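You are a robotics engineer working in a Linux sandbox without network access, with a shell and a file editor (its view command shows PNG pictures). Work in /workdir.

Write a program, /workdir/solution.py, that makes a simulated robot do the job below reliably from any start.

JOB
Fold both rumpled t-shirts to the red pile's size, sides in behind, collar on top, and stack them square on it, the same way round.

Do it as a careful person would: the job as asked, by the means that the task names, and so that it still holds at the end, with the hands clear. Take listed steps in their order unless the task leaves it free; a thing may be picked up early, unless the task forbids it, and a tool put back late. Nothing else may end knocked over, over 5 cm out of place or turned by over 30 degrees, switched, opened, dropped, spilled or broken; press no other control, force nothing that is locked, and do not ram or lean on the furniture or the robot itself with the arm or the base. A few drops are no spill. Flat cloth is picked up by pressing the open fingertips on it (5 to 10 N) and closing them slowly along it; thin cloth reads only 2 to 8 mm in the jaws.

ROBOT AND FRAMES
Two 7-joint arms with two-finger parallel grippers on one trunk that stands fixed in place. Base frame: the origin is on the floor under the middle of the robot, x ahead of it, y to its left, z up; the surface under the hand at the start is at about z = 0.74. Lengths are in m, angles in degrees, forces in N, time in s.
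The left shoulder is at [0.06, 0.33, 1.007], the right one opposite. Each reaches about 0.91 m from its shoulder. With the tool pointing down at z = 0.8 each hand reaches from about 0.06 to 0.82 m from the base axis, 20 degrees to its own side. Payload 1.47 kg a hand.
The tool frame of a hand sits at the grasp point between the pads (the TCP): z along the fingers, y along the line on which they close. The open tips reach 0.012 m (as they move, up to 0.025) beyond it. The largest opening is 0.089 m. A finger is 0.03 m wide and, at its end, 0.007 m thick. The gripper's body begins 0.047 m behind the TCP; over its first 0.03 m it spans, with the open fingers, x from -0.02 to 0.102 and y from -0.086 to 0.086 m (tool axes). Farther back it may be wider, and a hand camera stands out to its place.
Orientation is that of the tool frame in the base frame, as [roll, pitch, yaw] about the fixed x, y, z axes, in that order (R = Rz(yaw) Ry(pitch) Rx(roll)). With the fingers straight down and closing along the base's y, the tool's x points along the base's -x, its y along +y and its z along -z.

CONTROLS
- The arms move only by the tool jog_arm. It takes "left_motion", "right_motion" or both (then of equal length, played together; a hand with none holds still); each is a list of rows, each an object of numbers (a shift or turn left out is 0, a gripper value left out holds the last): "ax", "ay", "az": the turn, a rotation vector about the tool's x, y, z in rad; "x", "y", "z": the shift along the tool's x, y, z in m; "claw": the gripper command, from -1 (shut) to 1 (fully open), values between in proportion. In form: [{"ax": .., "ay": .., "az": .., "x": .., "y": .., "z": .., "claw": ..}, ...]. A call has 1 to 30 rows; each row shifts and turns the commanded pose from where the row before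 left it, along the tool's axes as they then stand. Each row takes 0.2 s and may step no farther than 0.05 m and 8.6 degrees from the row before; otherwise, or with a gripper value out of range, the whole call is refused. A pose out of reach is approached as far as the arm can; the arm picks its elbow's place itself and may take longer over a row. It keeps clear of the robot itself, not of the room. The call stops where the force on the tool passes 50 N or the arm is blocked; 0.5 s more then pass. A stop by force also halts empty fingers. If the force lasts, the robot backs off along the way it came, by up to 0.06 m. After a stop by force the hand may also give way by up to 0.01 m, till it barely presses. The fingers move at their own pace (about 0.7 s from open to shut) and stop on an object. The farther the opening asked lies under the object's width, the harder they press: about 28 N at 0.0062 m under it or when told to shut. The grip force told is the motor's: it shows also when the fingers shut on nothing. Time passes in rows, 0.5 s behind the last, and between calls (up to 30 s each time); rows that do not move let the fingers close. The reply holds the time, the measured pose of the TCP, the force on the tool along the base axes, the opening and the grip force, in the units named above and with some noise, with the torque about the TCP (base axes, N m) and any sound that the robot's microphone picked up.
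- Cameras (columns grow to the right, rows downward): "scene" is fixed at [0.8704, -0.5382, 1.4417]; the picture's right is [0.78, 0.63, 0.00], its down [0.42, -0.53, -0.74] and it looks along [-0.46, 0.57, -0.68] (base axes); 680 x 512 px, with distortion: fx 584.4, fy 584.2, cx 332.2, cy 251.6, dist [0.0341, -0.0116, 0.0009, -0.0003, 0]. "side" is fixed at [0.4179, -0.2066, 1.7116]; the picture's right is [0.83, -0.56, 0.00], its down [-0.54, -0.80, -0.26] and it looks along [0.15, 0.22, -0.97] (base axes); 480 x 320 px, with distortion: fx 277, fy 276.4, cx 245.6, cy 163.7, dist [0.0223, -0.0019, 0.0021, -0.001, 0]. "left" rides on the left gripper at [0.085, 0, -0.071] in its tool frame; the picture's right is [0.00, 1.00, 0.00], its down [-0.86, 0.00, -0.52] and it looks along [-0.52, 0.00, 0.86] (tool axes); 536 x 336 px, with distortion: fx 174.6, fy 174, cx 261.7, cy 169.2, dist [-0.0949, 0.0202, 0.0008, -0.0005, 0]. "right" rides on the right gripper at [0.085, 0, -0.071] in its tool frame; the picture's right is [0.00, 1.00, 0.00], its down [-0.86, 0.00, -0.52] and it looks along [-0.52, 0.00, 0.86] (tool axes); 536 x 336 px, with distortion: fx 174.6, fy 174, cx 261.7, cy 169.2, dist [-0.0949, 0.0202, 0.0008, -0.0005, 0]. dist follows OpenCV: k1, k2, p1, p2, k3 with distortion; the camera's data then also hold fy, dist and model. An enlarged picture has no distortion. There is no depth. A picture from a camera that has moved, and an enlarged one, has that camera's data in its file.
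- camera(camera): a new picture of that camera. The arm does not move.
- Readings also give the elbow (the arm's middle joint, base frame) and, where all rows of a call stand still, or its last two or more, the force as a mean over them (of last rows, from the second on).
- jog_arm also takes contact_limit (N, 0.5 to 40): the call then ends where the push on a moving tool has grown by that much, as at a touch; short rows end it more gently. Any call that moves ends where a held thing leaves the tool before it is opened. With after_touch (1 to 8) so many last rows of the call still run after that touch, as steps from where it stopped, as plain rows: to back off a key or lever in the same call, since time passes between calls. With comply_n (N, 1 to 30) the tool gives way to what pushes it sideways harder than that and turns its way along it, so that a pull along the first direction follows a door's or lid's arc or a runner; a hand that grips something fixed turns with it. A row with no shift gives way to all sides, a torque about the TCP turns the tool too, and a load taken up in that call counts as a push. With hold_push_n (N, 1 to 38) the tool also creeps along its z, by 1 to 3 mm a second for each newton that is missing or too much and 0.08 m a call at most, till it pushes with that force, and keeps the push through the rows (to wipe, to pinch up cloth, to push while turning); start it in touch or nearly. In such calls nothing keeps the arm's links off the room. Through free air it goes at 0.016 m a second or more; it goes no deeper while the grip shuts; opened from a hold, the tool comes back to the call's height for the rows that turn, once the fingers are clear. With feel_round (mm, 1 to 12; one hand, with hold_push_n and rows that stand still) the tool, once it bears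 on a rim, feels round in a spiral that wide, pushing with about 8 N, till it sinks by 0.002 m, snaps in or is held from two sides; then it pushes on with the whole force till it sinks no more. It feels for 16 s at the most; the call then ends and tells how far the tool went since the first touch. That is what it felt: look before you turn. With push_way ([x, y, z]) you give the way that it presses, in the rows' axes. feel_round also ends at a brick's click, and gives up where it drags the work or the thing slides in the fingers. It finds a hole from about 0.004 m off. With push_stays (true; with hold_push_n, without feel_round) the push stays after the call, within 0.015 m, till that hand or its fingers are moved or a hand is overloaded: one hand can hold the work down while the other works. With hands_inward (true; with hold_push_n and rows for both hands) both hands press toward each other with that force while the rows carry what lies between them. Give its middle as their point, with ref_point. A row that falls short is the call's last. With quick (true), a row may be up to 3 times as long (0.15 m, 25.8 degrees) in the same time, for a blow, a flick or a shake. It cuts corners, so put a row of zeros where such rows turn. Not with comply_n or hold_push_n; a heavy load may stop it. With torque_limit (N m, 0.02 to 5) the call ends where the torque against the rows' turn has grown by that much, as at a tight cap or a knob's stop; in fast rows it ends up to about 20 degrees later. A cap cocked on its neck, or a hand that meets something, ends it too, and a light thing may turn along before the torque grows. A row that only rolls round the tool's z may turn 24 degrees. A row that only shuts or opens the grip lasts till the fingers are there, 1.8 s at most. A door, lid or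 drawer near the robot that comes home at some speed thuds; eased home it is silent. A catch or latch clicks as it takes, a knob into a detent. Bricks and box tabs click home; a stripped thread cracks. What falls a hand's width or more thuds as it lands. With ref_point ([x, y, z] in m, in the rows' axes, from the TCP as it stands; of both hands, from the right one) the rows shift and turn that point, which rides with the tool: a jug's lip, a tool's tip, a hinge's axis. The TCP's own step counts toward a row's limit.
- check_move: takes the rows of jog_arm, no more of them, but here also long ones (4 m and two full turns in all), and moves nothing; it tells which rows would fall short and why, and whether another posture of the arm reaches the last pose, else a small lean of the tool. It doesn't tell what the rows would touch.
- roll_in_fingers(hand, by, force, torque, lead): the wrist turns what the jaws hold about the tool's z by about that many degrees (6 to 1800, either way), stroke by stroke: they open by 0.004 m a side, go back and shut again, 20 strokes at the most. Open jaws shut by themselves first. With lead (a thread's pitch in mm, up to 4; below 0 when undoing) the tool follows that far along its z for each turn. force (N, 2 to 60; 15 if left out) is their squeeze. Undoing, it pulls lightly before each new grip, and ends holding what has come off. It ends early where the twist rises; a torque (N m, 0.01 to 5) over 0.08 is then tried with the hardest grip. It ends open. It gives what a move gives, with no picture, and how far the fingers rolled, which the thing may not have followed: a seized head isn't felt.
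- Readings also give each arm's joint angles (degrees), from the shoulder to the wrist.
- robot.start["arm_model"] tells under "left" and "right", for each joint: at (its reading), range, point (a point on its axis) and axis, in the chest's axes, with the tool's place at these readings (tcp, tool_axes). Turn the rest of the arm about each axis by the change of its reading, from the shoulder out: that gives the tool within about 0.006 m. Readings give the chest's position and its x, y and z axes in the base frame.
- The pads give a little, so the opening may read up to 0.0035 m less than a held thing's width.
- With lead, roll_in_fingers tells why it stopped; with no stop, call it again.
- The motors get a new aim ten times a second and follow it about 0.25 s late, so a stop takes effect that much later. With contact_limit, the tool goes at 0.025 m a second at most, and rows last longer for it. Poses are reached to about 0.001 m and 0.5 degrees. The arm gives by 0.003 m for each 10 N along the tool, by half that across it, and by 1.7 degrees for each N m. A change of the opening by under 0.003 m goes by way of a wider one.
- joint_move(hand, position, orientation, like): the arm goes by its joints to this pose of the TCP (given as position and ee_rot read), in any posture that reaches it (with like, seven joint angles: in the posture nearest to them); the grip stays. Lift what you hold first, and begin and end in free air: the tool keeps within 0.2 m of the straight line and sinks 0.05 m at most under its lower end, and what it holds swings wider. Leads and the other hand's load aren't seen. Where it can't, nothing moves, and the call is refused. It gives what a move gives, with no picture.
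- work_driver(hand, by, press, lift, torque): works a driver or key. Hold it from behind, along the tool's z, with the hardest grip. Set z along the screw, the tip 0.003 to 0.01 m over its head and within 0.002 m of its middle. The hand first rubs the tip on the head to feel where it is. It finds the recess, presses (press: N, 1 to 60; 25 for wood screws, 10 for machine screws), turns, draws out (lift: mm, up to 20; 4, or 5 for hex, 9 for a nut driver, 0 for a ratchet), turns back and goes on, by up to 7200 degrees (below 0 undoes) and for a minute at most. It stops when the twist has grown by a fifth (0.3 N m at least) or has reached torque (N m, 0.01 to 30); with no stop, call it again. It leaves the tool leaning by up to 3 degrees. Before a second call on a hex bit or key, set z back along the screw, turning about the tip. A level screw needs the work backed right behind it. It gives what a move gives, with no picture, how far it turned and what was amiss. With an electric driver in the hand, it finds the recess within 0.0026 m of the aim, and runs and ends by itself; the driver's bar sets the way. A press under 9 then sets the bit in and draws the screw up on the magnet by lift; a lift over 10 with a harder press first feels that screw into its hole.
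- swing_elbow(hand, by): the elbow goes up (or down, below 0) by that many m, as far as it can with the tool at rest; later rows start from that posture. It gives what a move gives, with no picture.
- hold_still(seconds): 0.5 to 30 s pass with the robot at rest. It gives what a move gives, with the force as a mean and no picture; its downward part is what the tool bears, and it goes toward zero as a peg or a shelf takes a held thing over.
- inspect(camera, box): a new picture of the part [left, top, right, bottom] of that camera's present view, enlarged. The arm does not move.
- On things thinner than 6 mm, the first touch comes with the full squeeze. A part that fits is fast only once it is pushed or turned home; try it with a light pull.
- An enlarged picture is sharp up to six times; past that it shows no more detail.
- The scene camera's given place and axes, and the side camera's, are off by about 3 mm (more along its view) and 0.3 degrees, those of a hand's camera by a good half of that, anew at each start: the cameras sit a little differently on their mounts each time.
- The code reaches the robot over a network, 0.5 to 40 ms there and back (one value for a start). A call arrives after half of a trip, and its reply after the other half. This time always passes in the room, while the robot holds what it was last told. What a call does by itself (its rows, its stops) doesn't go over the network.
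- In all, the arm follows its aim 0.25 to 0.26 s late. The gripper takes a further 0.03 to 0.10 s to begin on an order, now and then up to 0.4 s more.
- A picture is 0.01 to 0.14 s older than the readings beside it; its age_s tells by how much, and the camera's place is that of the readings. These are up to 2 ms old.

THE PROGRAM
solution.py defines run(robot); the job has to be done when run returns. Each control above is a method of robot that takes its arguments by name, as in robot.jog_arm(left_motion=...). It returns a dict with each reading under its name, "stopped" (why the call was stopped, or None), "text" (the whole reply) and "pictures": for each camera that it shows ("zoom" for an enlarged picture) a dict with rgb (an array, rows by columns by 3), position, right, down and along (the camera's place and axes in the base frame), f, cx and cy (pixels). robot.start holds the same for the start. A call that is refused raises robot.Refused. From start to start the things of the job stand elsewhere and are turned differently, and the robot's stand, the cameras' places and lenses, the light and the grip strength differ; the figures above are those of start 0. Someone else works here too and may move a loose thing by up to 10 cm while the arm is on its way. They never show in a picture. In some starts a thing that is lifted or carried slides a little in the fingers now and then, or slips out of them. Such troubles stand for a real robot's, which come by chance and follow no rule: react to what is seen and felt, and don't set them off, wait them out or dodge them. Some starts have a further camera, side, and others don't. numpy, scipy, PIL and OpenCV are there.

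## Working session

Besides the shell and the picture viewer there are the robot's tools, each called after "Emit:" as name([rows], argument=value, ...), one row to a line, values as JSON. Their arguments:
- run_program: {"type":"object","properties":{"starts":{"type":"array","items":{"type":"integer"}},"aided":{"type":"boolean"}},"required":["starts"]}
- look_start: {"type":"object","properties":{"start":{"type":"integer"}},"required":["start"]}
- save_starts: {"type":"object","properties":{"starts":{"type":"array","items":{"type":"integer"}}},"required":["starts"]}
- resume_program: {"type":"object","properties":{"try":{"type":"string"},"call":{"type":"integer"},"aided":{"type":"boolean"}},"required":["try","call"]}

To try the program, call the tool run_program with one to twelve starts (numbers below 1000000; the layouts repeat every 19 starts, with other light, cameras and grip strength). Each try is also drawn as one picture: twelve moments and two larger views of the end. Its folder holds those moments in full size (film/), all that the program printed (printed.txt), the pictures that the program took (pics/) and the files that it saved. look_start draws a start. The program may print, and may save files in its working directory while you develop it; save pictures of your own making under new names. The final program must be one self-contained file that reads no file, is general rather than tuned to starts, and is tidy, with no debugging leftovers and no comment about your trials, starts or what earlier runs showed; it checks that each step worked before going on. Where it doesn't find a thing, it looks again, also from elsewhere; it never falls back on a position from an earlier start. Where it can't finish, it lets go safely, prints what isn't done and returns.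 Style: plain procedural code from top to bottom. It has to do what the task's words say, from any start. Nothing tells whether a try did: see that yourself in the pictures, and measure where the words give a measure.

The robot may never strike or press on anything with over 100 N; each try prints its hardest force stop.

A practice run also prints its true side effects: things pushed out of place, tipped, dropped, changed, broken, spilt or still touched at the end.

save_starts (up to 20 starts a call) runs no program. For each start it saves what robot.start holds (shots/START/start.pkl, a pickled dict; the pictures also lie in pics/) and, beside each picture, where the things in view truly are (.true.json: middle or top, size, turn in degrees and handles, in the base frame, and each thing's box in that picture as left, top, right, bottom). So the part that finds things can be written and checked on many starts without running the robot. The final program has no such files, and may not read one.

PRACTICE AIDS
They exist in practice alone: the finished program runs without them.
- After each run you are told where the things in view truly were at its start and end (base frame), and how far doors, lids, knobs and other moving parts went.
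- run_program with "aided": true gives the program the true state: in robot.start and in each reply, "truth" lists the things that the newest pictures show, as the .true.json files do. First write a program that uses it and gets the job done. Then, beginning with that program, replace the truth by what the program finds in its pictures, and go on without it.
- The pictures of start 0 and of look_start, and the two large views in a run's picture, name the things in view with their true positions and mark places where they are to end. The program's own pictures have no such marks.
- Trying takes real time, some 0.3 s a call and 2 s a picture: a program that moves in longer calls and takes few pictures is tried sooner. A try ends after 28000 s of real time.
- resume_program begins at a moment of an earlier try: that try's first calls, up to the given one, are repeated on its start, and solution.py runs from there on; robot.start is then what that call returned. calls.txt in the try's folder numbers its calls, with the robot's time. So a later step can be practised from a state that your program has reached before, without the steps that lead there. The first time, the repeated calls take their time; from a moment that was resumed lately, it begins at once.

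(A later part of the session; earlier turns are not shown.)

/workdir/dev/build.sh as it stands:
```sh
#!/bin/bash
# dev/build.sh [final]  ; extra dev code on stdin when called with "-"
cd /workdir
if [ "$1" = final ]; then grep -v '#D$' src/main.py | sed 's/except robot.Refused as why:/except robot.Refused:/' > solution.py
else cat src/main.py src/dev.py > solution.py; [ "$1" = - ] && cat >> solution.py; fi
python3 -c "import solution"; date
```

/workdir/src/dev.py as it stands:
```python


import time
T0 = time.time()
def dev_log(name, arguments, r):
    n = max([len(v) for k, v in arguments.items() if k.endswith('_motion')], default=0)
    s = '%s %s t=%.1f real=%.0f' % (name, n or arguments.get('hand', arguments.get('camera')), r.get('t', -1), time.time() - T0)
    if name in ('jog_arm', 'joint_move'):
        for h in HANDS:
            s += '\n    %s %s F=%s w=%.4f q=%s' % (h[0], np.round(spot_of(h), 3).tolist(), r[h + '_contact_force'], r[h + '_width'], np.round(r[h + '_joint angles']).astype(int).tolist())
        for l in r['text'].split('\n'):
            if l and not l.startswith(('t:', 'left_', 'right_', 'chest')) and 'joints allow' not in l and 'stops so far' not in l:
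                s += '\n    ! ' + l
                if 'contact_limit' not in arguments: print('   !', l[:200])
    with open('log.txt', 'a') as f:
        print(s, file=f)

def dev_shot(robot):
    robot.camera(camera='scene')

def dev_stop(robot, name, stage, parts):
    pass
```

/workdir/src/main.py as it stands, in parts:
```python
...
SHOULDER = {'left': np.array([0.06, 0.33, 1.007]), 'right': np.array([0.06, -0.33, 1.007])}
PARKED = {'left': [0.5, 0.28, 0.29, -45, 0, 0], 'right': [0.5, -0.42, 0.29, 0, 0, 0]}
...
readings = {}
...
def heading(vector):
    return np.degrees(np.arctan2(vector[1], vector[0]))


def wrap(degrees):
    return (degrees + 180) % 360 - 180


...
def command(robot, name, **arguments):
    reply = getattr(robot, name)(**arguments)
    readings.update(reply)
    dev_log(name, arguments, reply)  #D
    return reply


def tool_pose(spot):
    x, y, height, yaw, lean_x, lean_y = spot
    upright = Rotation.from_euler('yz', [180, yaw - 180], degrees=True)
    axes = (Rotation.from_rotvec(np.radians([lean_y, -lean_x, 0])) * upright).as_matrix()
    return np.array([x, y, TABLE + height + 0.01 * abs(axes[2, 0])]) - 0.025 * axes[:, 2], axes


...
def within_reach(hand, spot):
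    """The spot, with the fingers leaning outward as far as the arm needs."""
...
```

View /workdir/tmp/a.png

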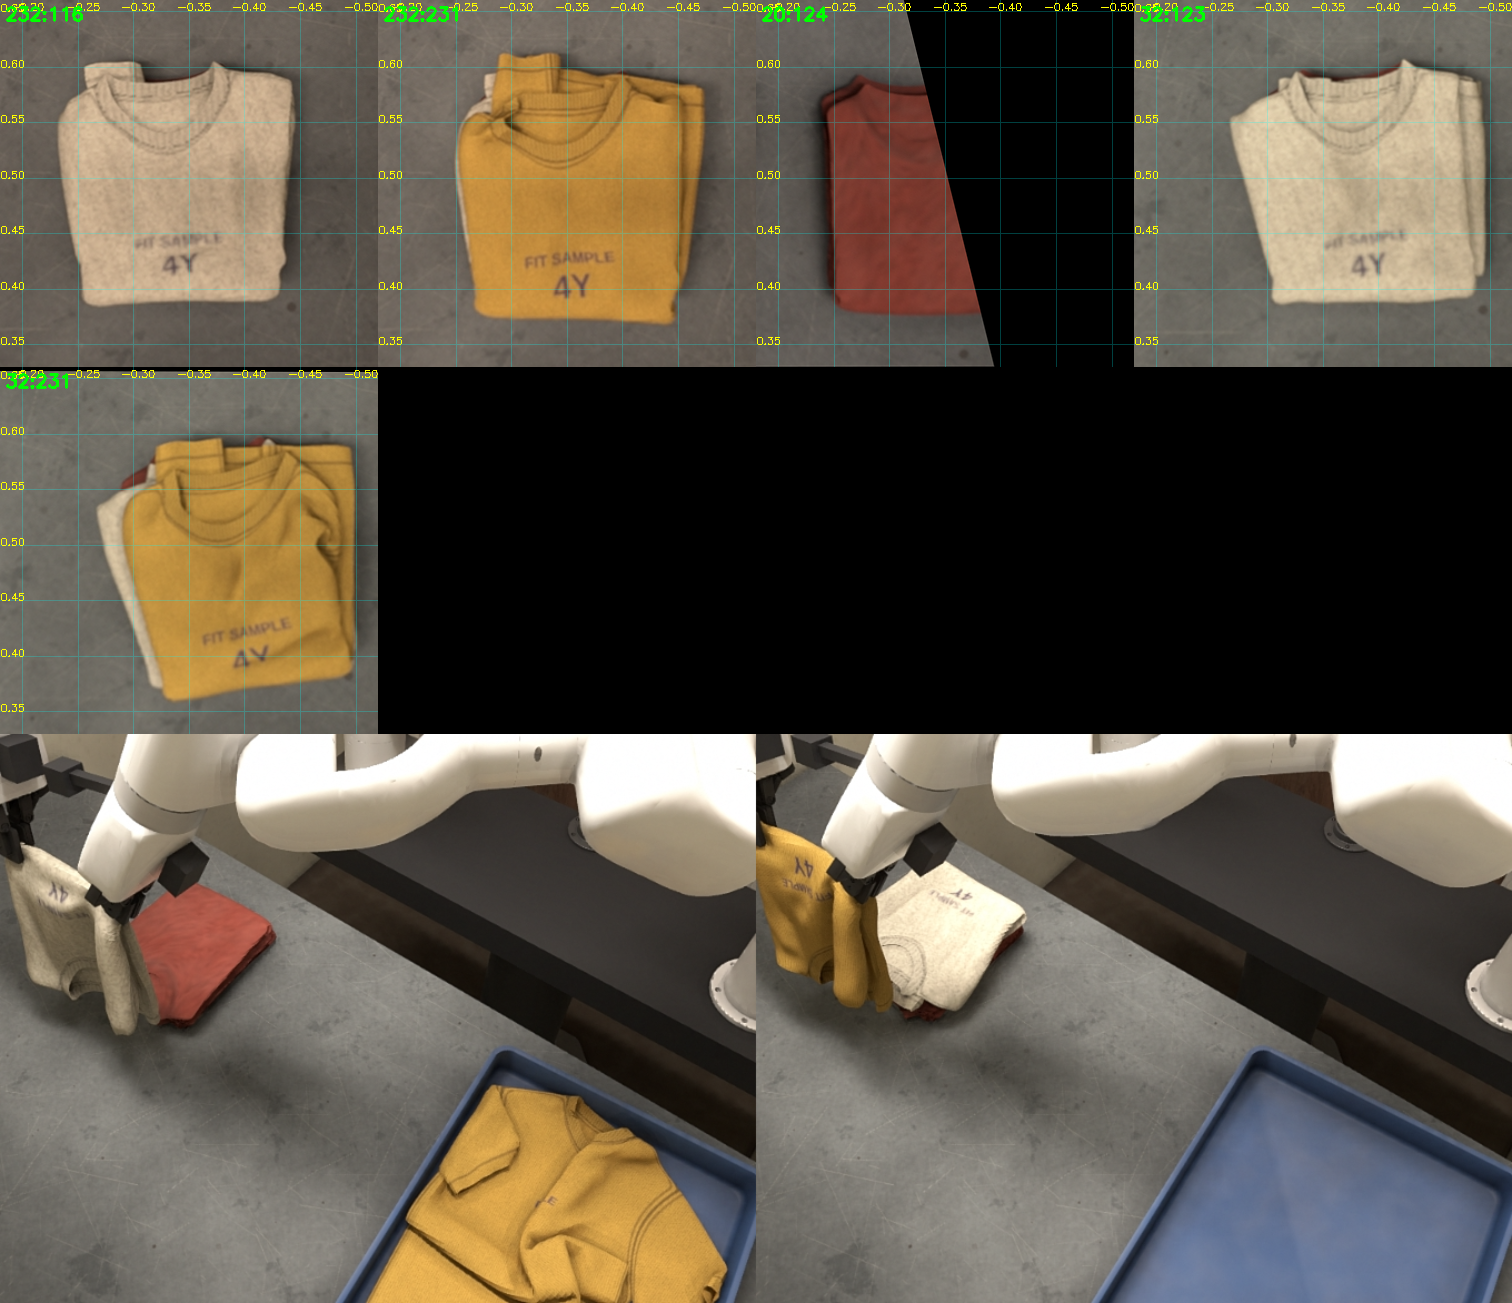

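```bash
cd /workdir && cat > dev/e_wait.py <<'E'

def jm(robot, hand, spot):
    position, axes = tool_pose(within_reach(hand, np.array(spot, float)))
    side = 1 if hand == 'left' else -1
    bearing = heading(position - SHOULDER[hand])
    posture = np.array([-side * bearing, 10, 0, 90, 0, 80, wrap(side * (spot[3] - bearing))])
    try:
        command(robot, 'joint_move', hand=hand, position=position.tolist(), like=posture.tolist(), orientation=Rotation.from_matrix(axes).as_euler('xyz', degrees=True).tolist())
        return 'ok ' + str(np.round(readings[hand + '_joint angles']).astype(int).tolist())
    except robot.Refused as why:
        return 'REFUSED'

def run(robot):
    readings.update(robot.start)
    for wait in ([0.38, -0.67, 0.29, 0, 0, 0], [0.26, -0.64, 0.29, -45, 0, 0], [0.55, -0.67, 0.29, 0, 0, 0], [0.3, -0.72, 0.2, -45, 0, 0], [0.62, -0.42, 0.29, 0, 0, 0]):
        jm(robot, 'left', PARKED['left'])
        print('wait', wait, jm(robot, 'right', wait))
        for spot in ([0.258, -0.39, 0.13, -23, 11, -4.7], [0.258, -0.39, 0.09, -23, 11, -4.7], [0.258, -0.39, 0.13, -70, 4, -11], [0.258, -0.39, 0.13, -23, 0, -12], [0.258, -0.39, 0.09, -23, -5, -14], [0.28, -0.37, 0.13, -16, 7.7, -2.2]):
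            jm(robot, 'left', [0.4, -0.1, 0.25, 0, 0, 0])
            print('   ', spot, jm(robot, 'left', spot))
E
dev/build.sh - < dev/e_wait.py
```

```text
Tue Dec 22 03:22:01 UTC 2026
```

Emit:
run_program(starts=[36])

```text
start 36: the program ran to its end; ended at 89 s after 70 calls; force stops 0; side effects: none; picture: runs/025_start36/film.png
truly, at the start (base frame, m): yellow t-shirt middle [0.444, 0.209, 0.753]; cream t-shirt middle [0.401, -0.317, 0.751]; sample basket middle [0.46, 0.229, 0.765], turned -89.0 degrees
truly, at the end (base frame, m): yellow t-shirt middle [0.444, 0.209, 0.753]; cream t-shirt middle [0.401, -0.317, 0.751]; folded red t-shirt middle [0.416, -0.625, 0.771], turned -89.0 degrees; folded red t-shirt middle [0.415, -0.633, 0.75], turned -91.0 degrees; sample basket middle [0.46, 0.229, 0.765], turned -89.0 degrees
wait [0.38, -0.67, 0.29, 0, 0, 0] ok [-39, -2, -8, 105, 0, 77, -46]
    [0.258, -0.39, 0.13, -23, 11, -4.7] REFUSED
    [0.258, -0.39, 0.09, -23, 11, -4.7] REFUSED
    [0.258, -0.39, 0.13, -70, 4, -11] REFUSED
    [0.258, -0.39, 0.13, -23, 0, -12] ok [74, 54, 0, 51, 4, 64, 49]
    [0.258, -0.39, 0.09, -23, -5, -14] ok [72, 55, 0, 56, 10, 58, 44]
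    [0.28, -0.37, 0.13, -16, 7.7, -2.2] REFUSED
wait [0.26, -0.64, 0.29, -45, 0, 0] ok [-54, -22, -2, 124, -1, 77, -11]
    [0.258, -0.39, 0.13, -23, 11, -4.7] REFUSED
    [0.258, -0.39, 0.09, -23, 11, -4.7] REFUSED
    [0.258, -0.39, 0.13, -70, 4, -11] ok [74, 53, 1, 52, -2, 63, 6]
    [0.258, -0.39, 0.13, -23, 0, -12] ok [74, 54, 0, 52, 4, 63, 49]
    [0.258, -0.39, 0.09, -23, -5, -14] ok [72, 56, 0, 56, 10, 58, 44]
    [0.28, -0.37, 0.13, -16, 7.7, -2.2] ok [75, 56, -2, 46, -6, 71, 60]
wait [0.55, -0.67, 0.29, 0, 0, 0] ok [-36, 25, 2, 69, -1, 86, -34]
    [0.258, -0.39, 0.13, -23, 11, -4.7] REFUSED
    [0.258, -0.39, 0.09, -23, 11, -4.7] REFUSED
    [0.258, -0.39, 0.13, -70, 4, -11] REFUSED
    [0.258, -0.39, 0.13, -23, 0, -12] REFUSED
    [0.258, -0.39, 0.09, -23, -5, -14] ok [72, 55, 0, 57, 11, 57, 44]
    [0.28, -0.37, 0.13, -16, 7.7, -2.2] REFUSED
wait [0.3, -0.72, 0.2, -45, 0, 0] ok [-53, -2, -5, 119, 0, 63, -13]
    [0.258, -0.39, 0.13, -23, 11, -4.7] REFUSED
    [0.258, -0.39, 0.09, -23, 11, -4.7] REFUSED
    [0.258, -0.39, 0.13, -70, 4, -11] REFUSED
    [0.258, -0.39, 0.13, -23, 0, -12] ok [74, 54, 0, 52, 4, 63, 49]
    [0.258, -0.39, 0.09, -23, -5, -14] ok [72, 55, 0, 56, 11, 57, 44]
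    [0.28, -0.37, 0.13, -16, 7.7, -2.2] REFUSED
wait [0.62, -0.42, 0.29, 0, 0, 0] ok [-10, 18, 0, 79, 0, 83, -9]
    [0.258, -0.39, 0.13, -23, 11, -4.7] REFUSED
    [0.258, -0.39, 0.09, -23, 11, -4.7] REFUSED
    [0.258, -0.39, 0.13, -70, 4, -11] REFUSED
    [0.258, -0.39, 0.13, -23, 0, -12] ok [74, 54, 0, 51, 4, 64, 50]
    [0.258, -0.39, 0.09, -23, -5, -14] ok [72, 55, 0, 57, 11, 57, 44]
    [0.28, -0.37, 0.13, -16, 7.7, -2.2] REFUSED
```

```bash
cd /workdir && cat -n src/main.py | sed -n 1,400p
```

```text
     1	"""Folds the cream and the yellow t-shirt and stacks them on the red pile.
     2	
     3	Each shirt is hung up by the line on which one side is to be folded and laid face down, which
     4	flattens it and folds that side behind. The other side is folded in on the table and the collar end
     5	is folded over onto the hem. The pile is slid to where both hands reach, the folded shirt is laid on
     6	it, and the pile is slid back.
     7	
     8	A hand's "spot" is [x, y, height of the fingertips over the table, yaw, lean toward x, lean toward y].
     9	At yaw 0 the fingers close along the base's y and the hand's camera is on the far side.
    10	"""
    11	import cv2
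    12	import numpy as np
    13	from scipy.spatial.transform import Rotation
    14	from scipy.stats import theilslopes
    15	
    16	TABLE = 0.74
    17	BASKET_FLOOR = 0.005
    18	BASKET_RIM = 0.05
    19	PILE_HEIGHT = 0.042
    20	LAYER = 0.012               # what a folded shirt adds to the pile
    21	SHIRT_LENGTH = 0.43
    22	SHIRTS = {'cream': (0.55, -0.2), 'yellow': (0.55, 0.25)}    # where to look first
    23	
    24	HANDS = ('left', 'right')
    25	SHOULDER = {'left': np.array([0.06, 0.33, 1.007]), 'right': np.array([0.06, -0.33, 1.007])}
    26	PARKED = {'left': [0.5, 0.28, 0.29, -45, 0, 0], 'right': [0.5, -0.42, 0.29, 0, 0, 0]}
    27	OPEN = 0.089
    28	
    29	RES = 0.0015                # cell size of the top views
    30	GX, GY = np.meshgrid(np.arange(0.1, 1.0, RES), np.arange(-0.9, 0.7, RES), indexing='ij')
    31	
    32	readings = {}
    33	
    34	
    35	class Setback(Exception):
    36	    """A step did not go as planned."""
    37	
    38	
    39	# ---------------------------------------------------------------- plane geometry
    40	
    41	def unit(degrees):
    42	    return np.array([np.cos(np.radians(degrees)), np.sin(np.radians(degrees))])
    43	
    44	
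    45	def heading(vector):
    46	    return np.degrees(np.arctan2(vector[1], vector[0]))
    47	
    48	
    49	def wrap(degrees):
    50	    return (degrees + 180) % 360 - 180
    51	
    52	
    53	def turned(points, degrees):
    54	    return np.asarray(points) @ np.array([unit(degrees), unit(degrees + 90)])
    55	
    56	
    57	def middle(ring):
    58	    moments = cv2.moments(ring.astype('f4'))
    59	    return np.array([moments['m10'], moments['m01']]) / moments['m00']
    60	
    61	
    62	def farthest(points, degrees):
    63	    if len(points) == 0:
    64	        raise Setback('the outline is not that of a shirt')
    65	    return points[np.argmax(points @ unit(degrees))]
    66	
    67	
    68	def x_range(ring, y):
    69	    cut = ring[abs(ring[:, 1] - y) < 0.005]
    70	    return farthest(cut, 180)[0], farthest(cut, 0)[0]
    71	
    72	
    73	def y_range(ring, x):
    74	    cut = ring[abs(ring[:, 0] - x) < 0.005]
    75	    return farthest(cut, -90)[1], farthest(cut, 90)[1]
    76	
    77	
    78	# ---------------------------------------------------------------- reading pictures
    79	
    80	def project(picture, points):
    81	    """Column and row of base-frame points, and whether they show clear of the hand's own fingers."""
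    82	    offset = points - picture['position']
    83	    depth = np.maximum(offset @ picture['along'], 1e-3)
    84	    x, y = offset @ picture['right'] / depth, offset @ picture['down'] / depth
    85	    r2 = np.minimum(x * x + y * y, 4)
    86	    seen = (r2 < 4) & ((y < 0.15) | ((abs(x) < 0.32) & (y < 0.55)))
    87	    if 'dist' in picture:
    88	        k1, k2, p1, p2, k3 = picture['dist']
    89	        gain = 1 + k1 * r2 + k2 * r2 ** 2 + k3 * r2 ** 3
    90	        x, y = (x * gain + 2 * p1 * x * y + p2 * (r2 + 2 * x * x),
    91	                y * gain + p1 * (r2 + 2 * y * y) + 2 * p2 * x * y)
    92	    u, v = picture['f'] * x + picture['cx'], picture.get('fy', picture['f']) * y + picture['cy']
    93	    rows, columns = picture['rgb'].shape[:2]
    94	    return u, v, seen & (u >= 0) & (u <= columns - 1) & (v >= 0) & (v <= rows - 1)
    95	
    96	
    97	def top_view(picture, height):
    98	    """The picture laid onto the level plane at that height, with a mask for each kind of thing."""
    99	    u, v, seen = project(picture, np.stack([GX, GY, np.full_like(GX, TABLE + height)], -1))
   100	    rgb = cv2.remap(picture['rgb'].astype('f4'), u.astype('f4'), v.astype('f4'), cv2.INTER_LINEAR,
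   101	                    borderMode=cv2.BORDER_REPLICATE)
   102	    r, g, b = cv2.split(cv2.GaussianBlur(rgb, (0, 0), 0.8) + 4)
   103	    view = {'height': height, 'seen': seen, 'light': np.log(r), 'warmth': np.log(r) + 2.5 * np.log(r / b)}
   104	    view['rgb'] = rgb  #D
   105	    view['red'] = seen & (r > 1.65 * g) & (r > 35)
   106	    view['basket'] = seen & (b > 1.3 * r) & (b > 30)
   107	    view['yellow'] = seen & (b < 0.62 * g) & (r > 55) & ~view['red']
   108	    plain = seen & ~(view['red'] | view['basket'] | view['yellow'])
   109	    around = plain & (GX > 0.4) & (GY < 0.4)
   110	    table = np.percentile(view['warmth'][around], 20) if around.any() else np.inf
   111	    view['cream'] = plain & (((view['warmth'] > table + 0.68) & (r > 60)) | (g > 240))
   112	    return view
   113	
   114	
   115	def outline(view, kinds, near):
   116	    """The outline of the patch of these kinds nearest to a place, anticlockwise and evenly spaced, or None."""
   117	    mask = np.any([view[kind] for kind in kinds], 0).astype('u1')
   118	    mask = cv2.morphologyEx(cv2.morphologyEx(mask, cv2.MORPH_CLOSE, np.ones((3, 3))), cv2.MORPH_OPEN, np.ones((4, 4)))
   119	    rings = []
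   120	    for contour in cv2.findContours(mask, cv2.RETR_EXTERNAL, cv2.CHAIN_APPROX_NONE)[0]:
   121	        if 0.015 < cv2.contourArea(contour) * RES ** 2 < 0.2:
   122	            columns, rows = contour[:, 0].T
   123	            rings.append(np.c_[GX[rows, columns], GY[rows, columns]])
   124	    if not rings:
   125	        return None
   126	    ring = min(rings, key=lambda r: np.linalg.norm(middle(r) - near))
   127	    ring = (np.roll(ring, 1, 0) + ring + np.roll(ring, -1, 0)) / 3
   128	    if cv2.contourArea(ring.astype('f4'), True) < 0:
   129	        ring = ring[::-1]
   130	    ring = np.vstack([ring, ring[:1]])
   131	    run_length = np.r_[0, np.cumsum(np.linalg.norm(np.diff(ring, axis=0), axis=1))]
   132	    at = np.arange(0, run_length[-1], RES)
   133	    return np.c_[np.interp(at, run_length, ring[:, 0]), np.interp(at, run_length, ring[:, 1])]
   134	
   135	
   136	def sample(image, corner, along, across, first, second):
   137	    """The part of a top view that lies these two ranges of distance along and across from a corner."""
   138	    s, t = np.meshgrid(np.arange(*first, RES), np.arange(*second, RES), indexing='ij')
   139	    cells = ((corner + s[..., None] * along + t[..., None] * across - [GX[0, 0], GY[0, 0]]) / RES).astype('f4')
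   140	    return cv2.remap(image.astype('f4'), cells[..., 1], cells[..., 0], cv2.INTER_LINEAR)
   141	
   142	
   143	def bends(ring, arm):
   144	    """How sharply the outline turns at each point, in degrees; outward corners are positive."""
   145	    n = round(arm / RES)
   146	    return wrap(heading((np.roll(ring, -n, 0) - ring).T) - heading((ring - np.roll(ring, n, 0)).T))
   147	
   148	
   149	def straight_run(ring, start, way):
   150	    """Direction and length of the straight piece of outline that begins at that index."""
   151	    edge = ring[(start + way * np.arange(4, 170)) % len(ring)]
   152	    n = 12
   153	    while n < len(edge) and abs((edge[:n] - edge[0]) @ unit(heading(edge[n] - edge[0]) + 90)).max() < 0.004:
   154	        n += 2
   155	    return unit(heading(edge[max(n - 8, 10)] - edge[0])), (n + 2) * RES
   156	
   157	
   158	def stitch_depth(view, corner, along, inward):
   159	    """How much darker than its surroundings the darkest line is that runs just inside an edge."""
   160	    profile = sample(view['light'], corner, along, inward, (0.025, 0.085), (0.004, 0.034)).mean(0)
   161	    return (np.minimum(profile[:-6], profile[6:]) - profile[3:-3]).max()
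   162	
   163	
   164	def hem_corners(view, ring):
   165	    """Square corners where a stitched edge meets a plain one, as (place, way of the hem, way of the side), best first."""
   166	    bend = bends(ring, 0.024)
   167	    found = []
   168	    for i in np.flatnonzero((bend > 60) & (bend >= np.max([np.roll(bend, k) for k in range(-12, 13)], 0))):
   169	        ways, lengths = zip(straight_run(ring, i, 1), straight_run(ring, i, -1))
   170	        if abs(ways[0] @ ways[1]) < 0.4:
   171	            stitch = [stitch_depth(view, ring[i], ways[k], ways[1 - k]) for k in (0, 1)]
   172	            k = int(np.argmax(stitch))
   173	            score = 2 * min(lengths[k], 0.14) + min(lengths[1 - k], 0.14) + 2 * min(stitch[k] - stitch[1 - k], 0.04)
   174	            found.append((score, ring[i], ways[k], ways[1 - k]))
   175	    return [corner[1:] for corner in sorted(found, key=lambda corner: -corner[0])]
   176	
   177	
   178	def rumpled_holds(view, ring):
   179	    """The two ends, on hem and shoulder, of the fold line of a rumpled shirt's flattest side."""
   180	    for corner, hem, side in hem_corners(view, ring):
   181	        sense = np.sign(wrap(heading(hem) - heading(side)))
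   182	        up = unit(heading(side + turned(hem, -90 * sense)))
   183	        inward = turned(up, 90 * sense)
   184	        rise, depth = (ring - corner) @ up, (ring - corner) @ inward
   185	        top = (depth > 0) & (depth < 0.16) & (rise > 0.28)
   186	        if not top.any():
   187	            continue
   188	        collar_tip = np.argmax(np.where(top, ring @ turned(up, -10 * sense), -np.inf))
   189	        line = depth[collar_tip] - 0.037 if depth[collar_tip] > 0.085 else 0.065
   190	        shoulder = top & (abs(depth - line) < 0.005)
   191	        if shoulder.any():
   192	            return corner + 0.057 * hem + 0.014 * up, corner + line * inward + (rise[shoulder].max() - 0.02) * up
   193	    raise Setback('no hem corner shows')
   194	
   195	
   196	def squared(ring):
   197	    """The turn of a laid-out shirt's near edge, and its outline turned so that this edge runs along y."""
   198	    low, high = ring[:, 1].min(), ring[:, 1].max()
   199	    ys = low + (high - low) * np.linspace(0.18, 0.9, 12)
   200	    turn = -np.degrees(np.arctan(theilslopes([x_range(ring, y)[0] for y in ys], ys)[0]))
   201	    return turn, turned(ring, -turn)
   202	
   203	
   204	def laid_parts(view, ring):
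   205	    """The landmarks of a shirt laid out with its collar to the right and its folded side near, in its squared frame."""
   206	    turn, flat = squared(ring)
   207	    top, bottom = flat[:, 1].min(), flat[:, 1].max()
   208	    near, far = np.median([x_range(flat, bottom - back) for back in np.linspace(0.05, 0.18, 6)], 0)
   209	    near_tip = farthest(flat[flat[:, 0] < near + 0.095], -100)
   210	    far_tip = farthest(flat[abs(flat[:, 0] - near_tip[0] - 0.11) < 0.04], -80)
   211	    collar = (near_tip + far_tip) / 2
   212	    chest = sample(view['warmth'], turned(collar, turn), unit(turn), unit(turn + 90), (-0.05, 0.05), (0.09, 0.21))
   213	    parts = {'turn': turn, 'flat': flat, 'near': near, 'collar': collar, 'far_tip': far_tip,
   214	             'hem_corner': farthest(flat, 55), 'cuff': farthest(flat[flat[:, 1] < top + 0.25], -15),
   215	             'face_up': np.mean(chest < np.median(chest) - 0.3) > 0.012}
   216	    parts['neat'] = (bottom - top > 0.39 and 0.2 < far - near < 0.28 and 0.06 < collar[0] - near < 0.12
   217	                     and far_tip[0] - near_tip[0] > 0.08 and abs(far_tip[1] - near_tip[1]) < 0.03)
   218	    print('   laid: turn %.1f length %.3f width %.3f near %.3f hem %.3f tips' % (turn, bottom - top, far - near, near, bottom), np.round([near_tip - [near, top], far_tip - [near, top]], 3).tolist(), 'cuff', np.round(parts['cuff'] - [near, top], 3), 'print %.4f %.4f' % (np.mean(chest < np.median(chest) - 0.3), np.mean(chest < np.median(chest) - 0.45)), 'neat', parts['neat'])  #D
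   219	    return parts
   220	
   221	
   222	def table_edge(picture):
   223	    view = top_view(picture, 0)
   224	    below = abs(GY[0] - picture['position'][1]) < 0.12
   225	    table = np.median(view['light'][view['seen'] & (GX > 0.5) & (abs(GY - picture['position'][1]) < 0.3)])
   226	    dark = (np.percentile(view['light'][:, below], 30, axis=1) < table - 0.6) & (GX[:, 0] < 0.5)
   227	    return GX[dark, 0].max(initial=GX[0, 0])
   228	
   229	
   230	def turn_between(earlier, later):
   231	    """By how many degrees an outline has turned."""
   232	    profiles = []
   233	    for ring in (earlier, later):
   234	        spokes = ring - middle(ring)
   235	        profiles.append(np.interp(np.arange(360), heading(spokes.T), np.linalg.norm(spokes, axis=1), period=360))
   236	    return min(range(-40, 41), key=lambda turn: abs(np.roll(profiles[0], turn) - profiles[1]).mean())
   237	
   238	
   239	# ---------------------------------------------------------------- moving the arms
   240	
   241	def command(robot, name, **arguments):
   242	    reply = getattr(robot, name)(**arguments)
   243	    readings.update(reply)
   244	    dev_log(name, arguments, reply)  #D
   245	    return reply
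   246	
   247	
   248	def tool_pose(spot):
   249	    x, y, height, yaw, lean_x, lean_y = spot
   250	    upright = Rotation.from_euler('yz', [180, yaw - 180], degrees=True)
   251	    axes = (Rotation.from_rotvec(np.radians([lean_y, -lean_x, 0])) * upright).as_matrix()
   252	    return np.array([x, y, TABLE + height + 0.01 * abs(axes[2, 0])]) - 0.025 * axes[:, 2], axes
   253	
   254	
   255	def spot_of(hand):
   256	    axes = Rotation.from_euler('xyz', readings[hand + '_ee_rot'], degrees=True).as_matrix()
   257	    lean = unit(heading(axes[:, 2])) * np.degrees(np.arccos(min(-axes[2, 2], 1)))
   258	    yaw = heading(Rotation.from_rotvec(np.radians([-lean[1], lean[0], 0])).apply(axes[:, 0]))
   259	    x, y, z = readings[hand + '_position'] + 0.025 * axes[:, 2]
   260	    return np.array([x, y, z - TABLE - 0.01 * abs(axes[2, 0]), yaw, *lean])
   261	
   262	
   263	def shifted(spot, x=0.0, y=0.0, height=0.0):
   264	    return np.add(spot, [x, y, height, 0, 0, 0])
   265	
   266	
   267	def reaches(hand, spot):
   268	    """Whether the arm's wrist can be where this spot needs it, with a little to spare."""
   269	    lean = np.radians(np.hypot(spot[4], spot[5]))
   270	    fingers = np.array([*unit(heading(spot[4:])) * np.sin(lean), -np.cos(lean)])
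   271	    wrist = np.array([spot[0], spot[1], TABLE + spot[2]]) - 0.272 * fingers - SHOULDER[hand]
   272	    along = wrist @ fingers
   273	    return np.hypot(along, np.linalg.norm(wrist - along * fingers) - 0.075) < 0.638
   274	
   275	
   276	def within_reach(hand, spot):
   277	    """The spot, with the fingers leaning outward as far as the arm needs."""
   278	    outward = unit(heading(spot[:2] - SHOULDER[hand][:2]))
   279	    for extra in range(56):
   280	        leaning = np.add(spot, [0, 0, 0, 0, *extra * outward])
   281	        if reaches(hand, leaning):
   282	            return leaning
   283	    raise Setback('the %s hand does not reach to %s' % (hand, np.round(spot[:2], 2)))
   284	
   285	
   286	def pinch_spot(hand, point, floor, yaw, least_lean=0):
   287	    """The reachable spot nearest to that yaw and to upright at which both fingertips touch the floor."""
   288	    choices = [(lean + 0.3 * abs(turn), [*point, floor, yaw + turn, *lean * unit(yaw + turn)])
   289	               for turn in range(-70, 71, 5) for lean in range(least_lean, 54, 2)]
   290	    for _, spot in sorted(choices):
   291	        if reaches(hand, spot):
   292	            return np.array(spot)
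   293	    raise Setback('the %s hand does not reach to %s' % (hand, np.round(point, 2)))
   294	
   295	
   296	def jog_rows(start, goal, count):
   297	    poses = [tool_pose(spot) for spot in np.linspace(start, goal, count + 1)]
   298	    return np.array([[*axes.T @ (after - before), *Rotation.from_matrix(axes.T @ next_axes).as_rotvec()]
   299	                     for (before, axes), (after, next_axes) in zip(poses, poses[1:])])
   300	
   301	
   302	def move(robot, *legs, step=0.04, **options):
   303	    """Goes through the legs, each a spot for one or both hands and perhaps an opening and a least number of rows.
   304	
   305	    Tells whether a contact limit ended the move.
   306	    """
   307	    at = {hand: spot_of(hand) for hand in HANDS if any(hand in leg for leg in legs)}
   308	    motion = {hand: [] for hand in at}
   309	    for leg in legs:
   310	        goal = {hand: within_reach(hand, np.array(leg[hand], float)) if hand in leg else at[hand] for hand in at}
   311	        count = max(leg.get('rows', 1), *(int(np.linalg.norm((goal[hand] - at[hand])[:3]) / step) for hand in at))
   312	        while True:
   313	            rows = {hand: jog_rows(at[hand], goal[hand], count) for hand in at}
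   314	            shift, turn = np.linalg.norm(np.vstack(list(rows.values())).reshape(-1, 2, 3), axis=2).max(0)
   315	            if shift <= step and turn <= 0.145:
   316	                break
   317	            count += 1
   318	        claw = {'claw': 2 * leg['opening'] / OPEN - 1} if 'opening' in leg else {}
   319	        for hand in at:
   320	            motion[hand] += [dict(zip(('x', 'y', 'z', 'ax', 'ay', 'az'), row), **claw) for row in rows[hand].tolist()]
   321	        at = goal
   322	    for first in range(0, max(map(len, motion.values())), 30):
   323	        reply = command(robot, 'jog_arm', **{hand + '_motion': motion[hand][first:first + 30] for hand in at}, **options)
   324	        if reply['stopped'] and 'contact_limit' in options:
   325	            return True
   326	        if reply['stopped']:
   327	            raise Setback(reply['stopped'])
   328	    for hand in at:
   329	        if np.linalg.norm((spot_of(hand) - at[hand])[:3]) > 0.02:
   330	            raise Setback('the %s hand fell short' % hand)
   331	    return False
   332	
   333	
   334	def fly(robot, hand, spot):
   335	    """Takes an empty hand through free air to a spot, with the elbow up."""
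   336	    if np.allclose(spot_of(hand), spot, atol=[0.004] * 3 + [2] * 3):
   337	        return
   338	    position, axes = tool_pose(within_reach(hand, np.array(spot, float)))
   339	    side = 1 if hand == 'left' else -1
   340	    bearing = heading(position - SHOULDER[hand])
   341	    posture = np.array([-side * bearing, 10, 0, 90, 0, 80, wrap(side * (spot[3] - bearing))])
   342	    try:
   343	        reply = command(robot, 'joint_move', hand=hand, position=position.tolist(), like=posture.tolist(),
   344	                        orientation=Rotation.from_matrix(axes).as_euler('xyz', degrees=True).tolist())
   345	    except robot.Refused as why:
   346	        print('   refused', hand, np.round(spot, 2), why)  #D
   347	        move(robot, {hand: spot})
   348	        return
   349	    if reply['stopped']:
   350	        raise Setback(reply['stopped'])
   351	
   352	
   353	def holding(hand):
   354	    return 0.0008 < readings[hand + '_width'] < 0.02
   355	
   356	
   357	def pinch(robot, spots, opening):
   358	    """Presses the open fingertips on the cloth and closes them along it."""
   359	    def raised(height, **more):
   360	        return dict({hand: shifted(spot, height=height) for hand, spot in spots.items()}, **more)
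   361	    move(robot, raised(0.035, opening=opening), raised(0.008), raised(0, rows=2))
   362	    for _ in range(3):
   363	        light = [hand for hand in spots if readings[hand + '_contact_force'][2] < 3]
   364	        if not light:
   365	            break
   366	        spots = {hand: shifted(spot, height=-0.0015 * (hand in light)) for hand, spot in spots.items()}
   367	        move(robot, raised(0))
   368	    move(robot, raised(0.002, opening=0))
   369	    for hand in spots:
   370	        if not holding(hand):
   371	            raise Setback('the %s hand missed the cloth' % hand)
   372	
   373	
   374	def let_go(robot):
   375	    """Lowers whatever is held, opens both hands and takes them up and apart."""
   376	    at = {hand: spot_of(hand) for hand in HANDS}
   377	    low = {hand: shifted(at[hand], height=min(0.1 - at[hand][2], 0.015) if holding(hand) else 0.015) for hand in HANDS}
   378	    high = {hand: shifted(low[hand], height=max(0.18 - low[hand][2], 0)) for hand in HANDS}
   379	    for leg in (low, {'left': low['left'], 'right': low['right'], 'opening': 0.04}, dict(high, opening=OPEN)):
   380	        try:
   381	            move(robot, leg)
   382	        except Setback:
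   383	            continue
   384	
   385	
   386	# ---------------------------------------------------------------- looking
   387	
   388	def take_picture(robot, hand):
   389	    return command(robot, 'camera', camera=hand)['pictures'][hand]
   390	
   391	
   392	def look(robot, centre):
   393	    """A picture of a place from high above, by the hand on that side; the other hand is parked."""
   394	    hand, other = HANDS if centre[1] > 0.12 else HANDS[::-1]
   395	    lean = np.clip(13.5 + heading([0.57, centre[0] - 0.56]), 0, 22)
   396	    fly(robot, other, PARKED[other])
   397	    fly(robot, hand, [0.5, np.clip(centre[1], -0.58, 0.25), 0.455, 0, lean, 0])
   398	    return hand, take_picture(robot, hand)
   399	
   400	
```

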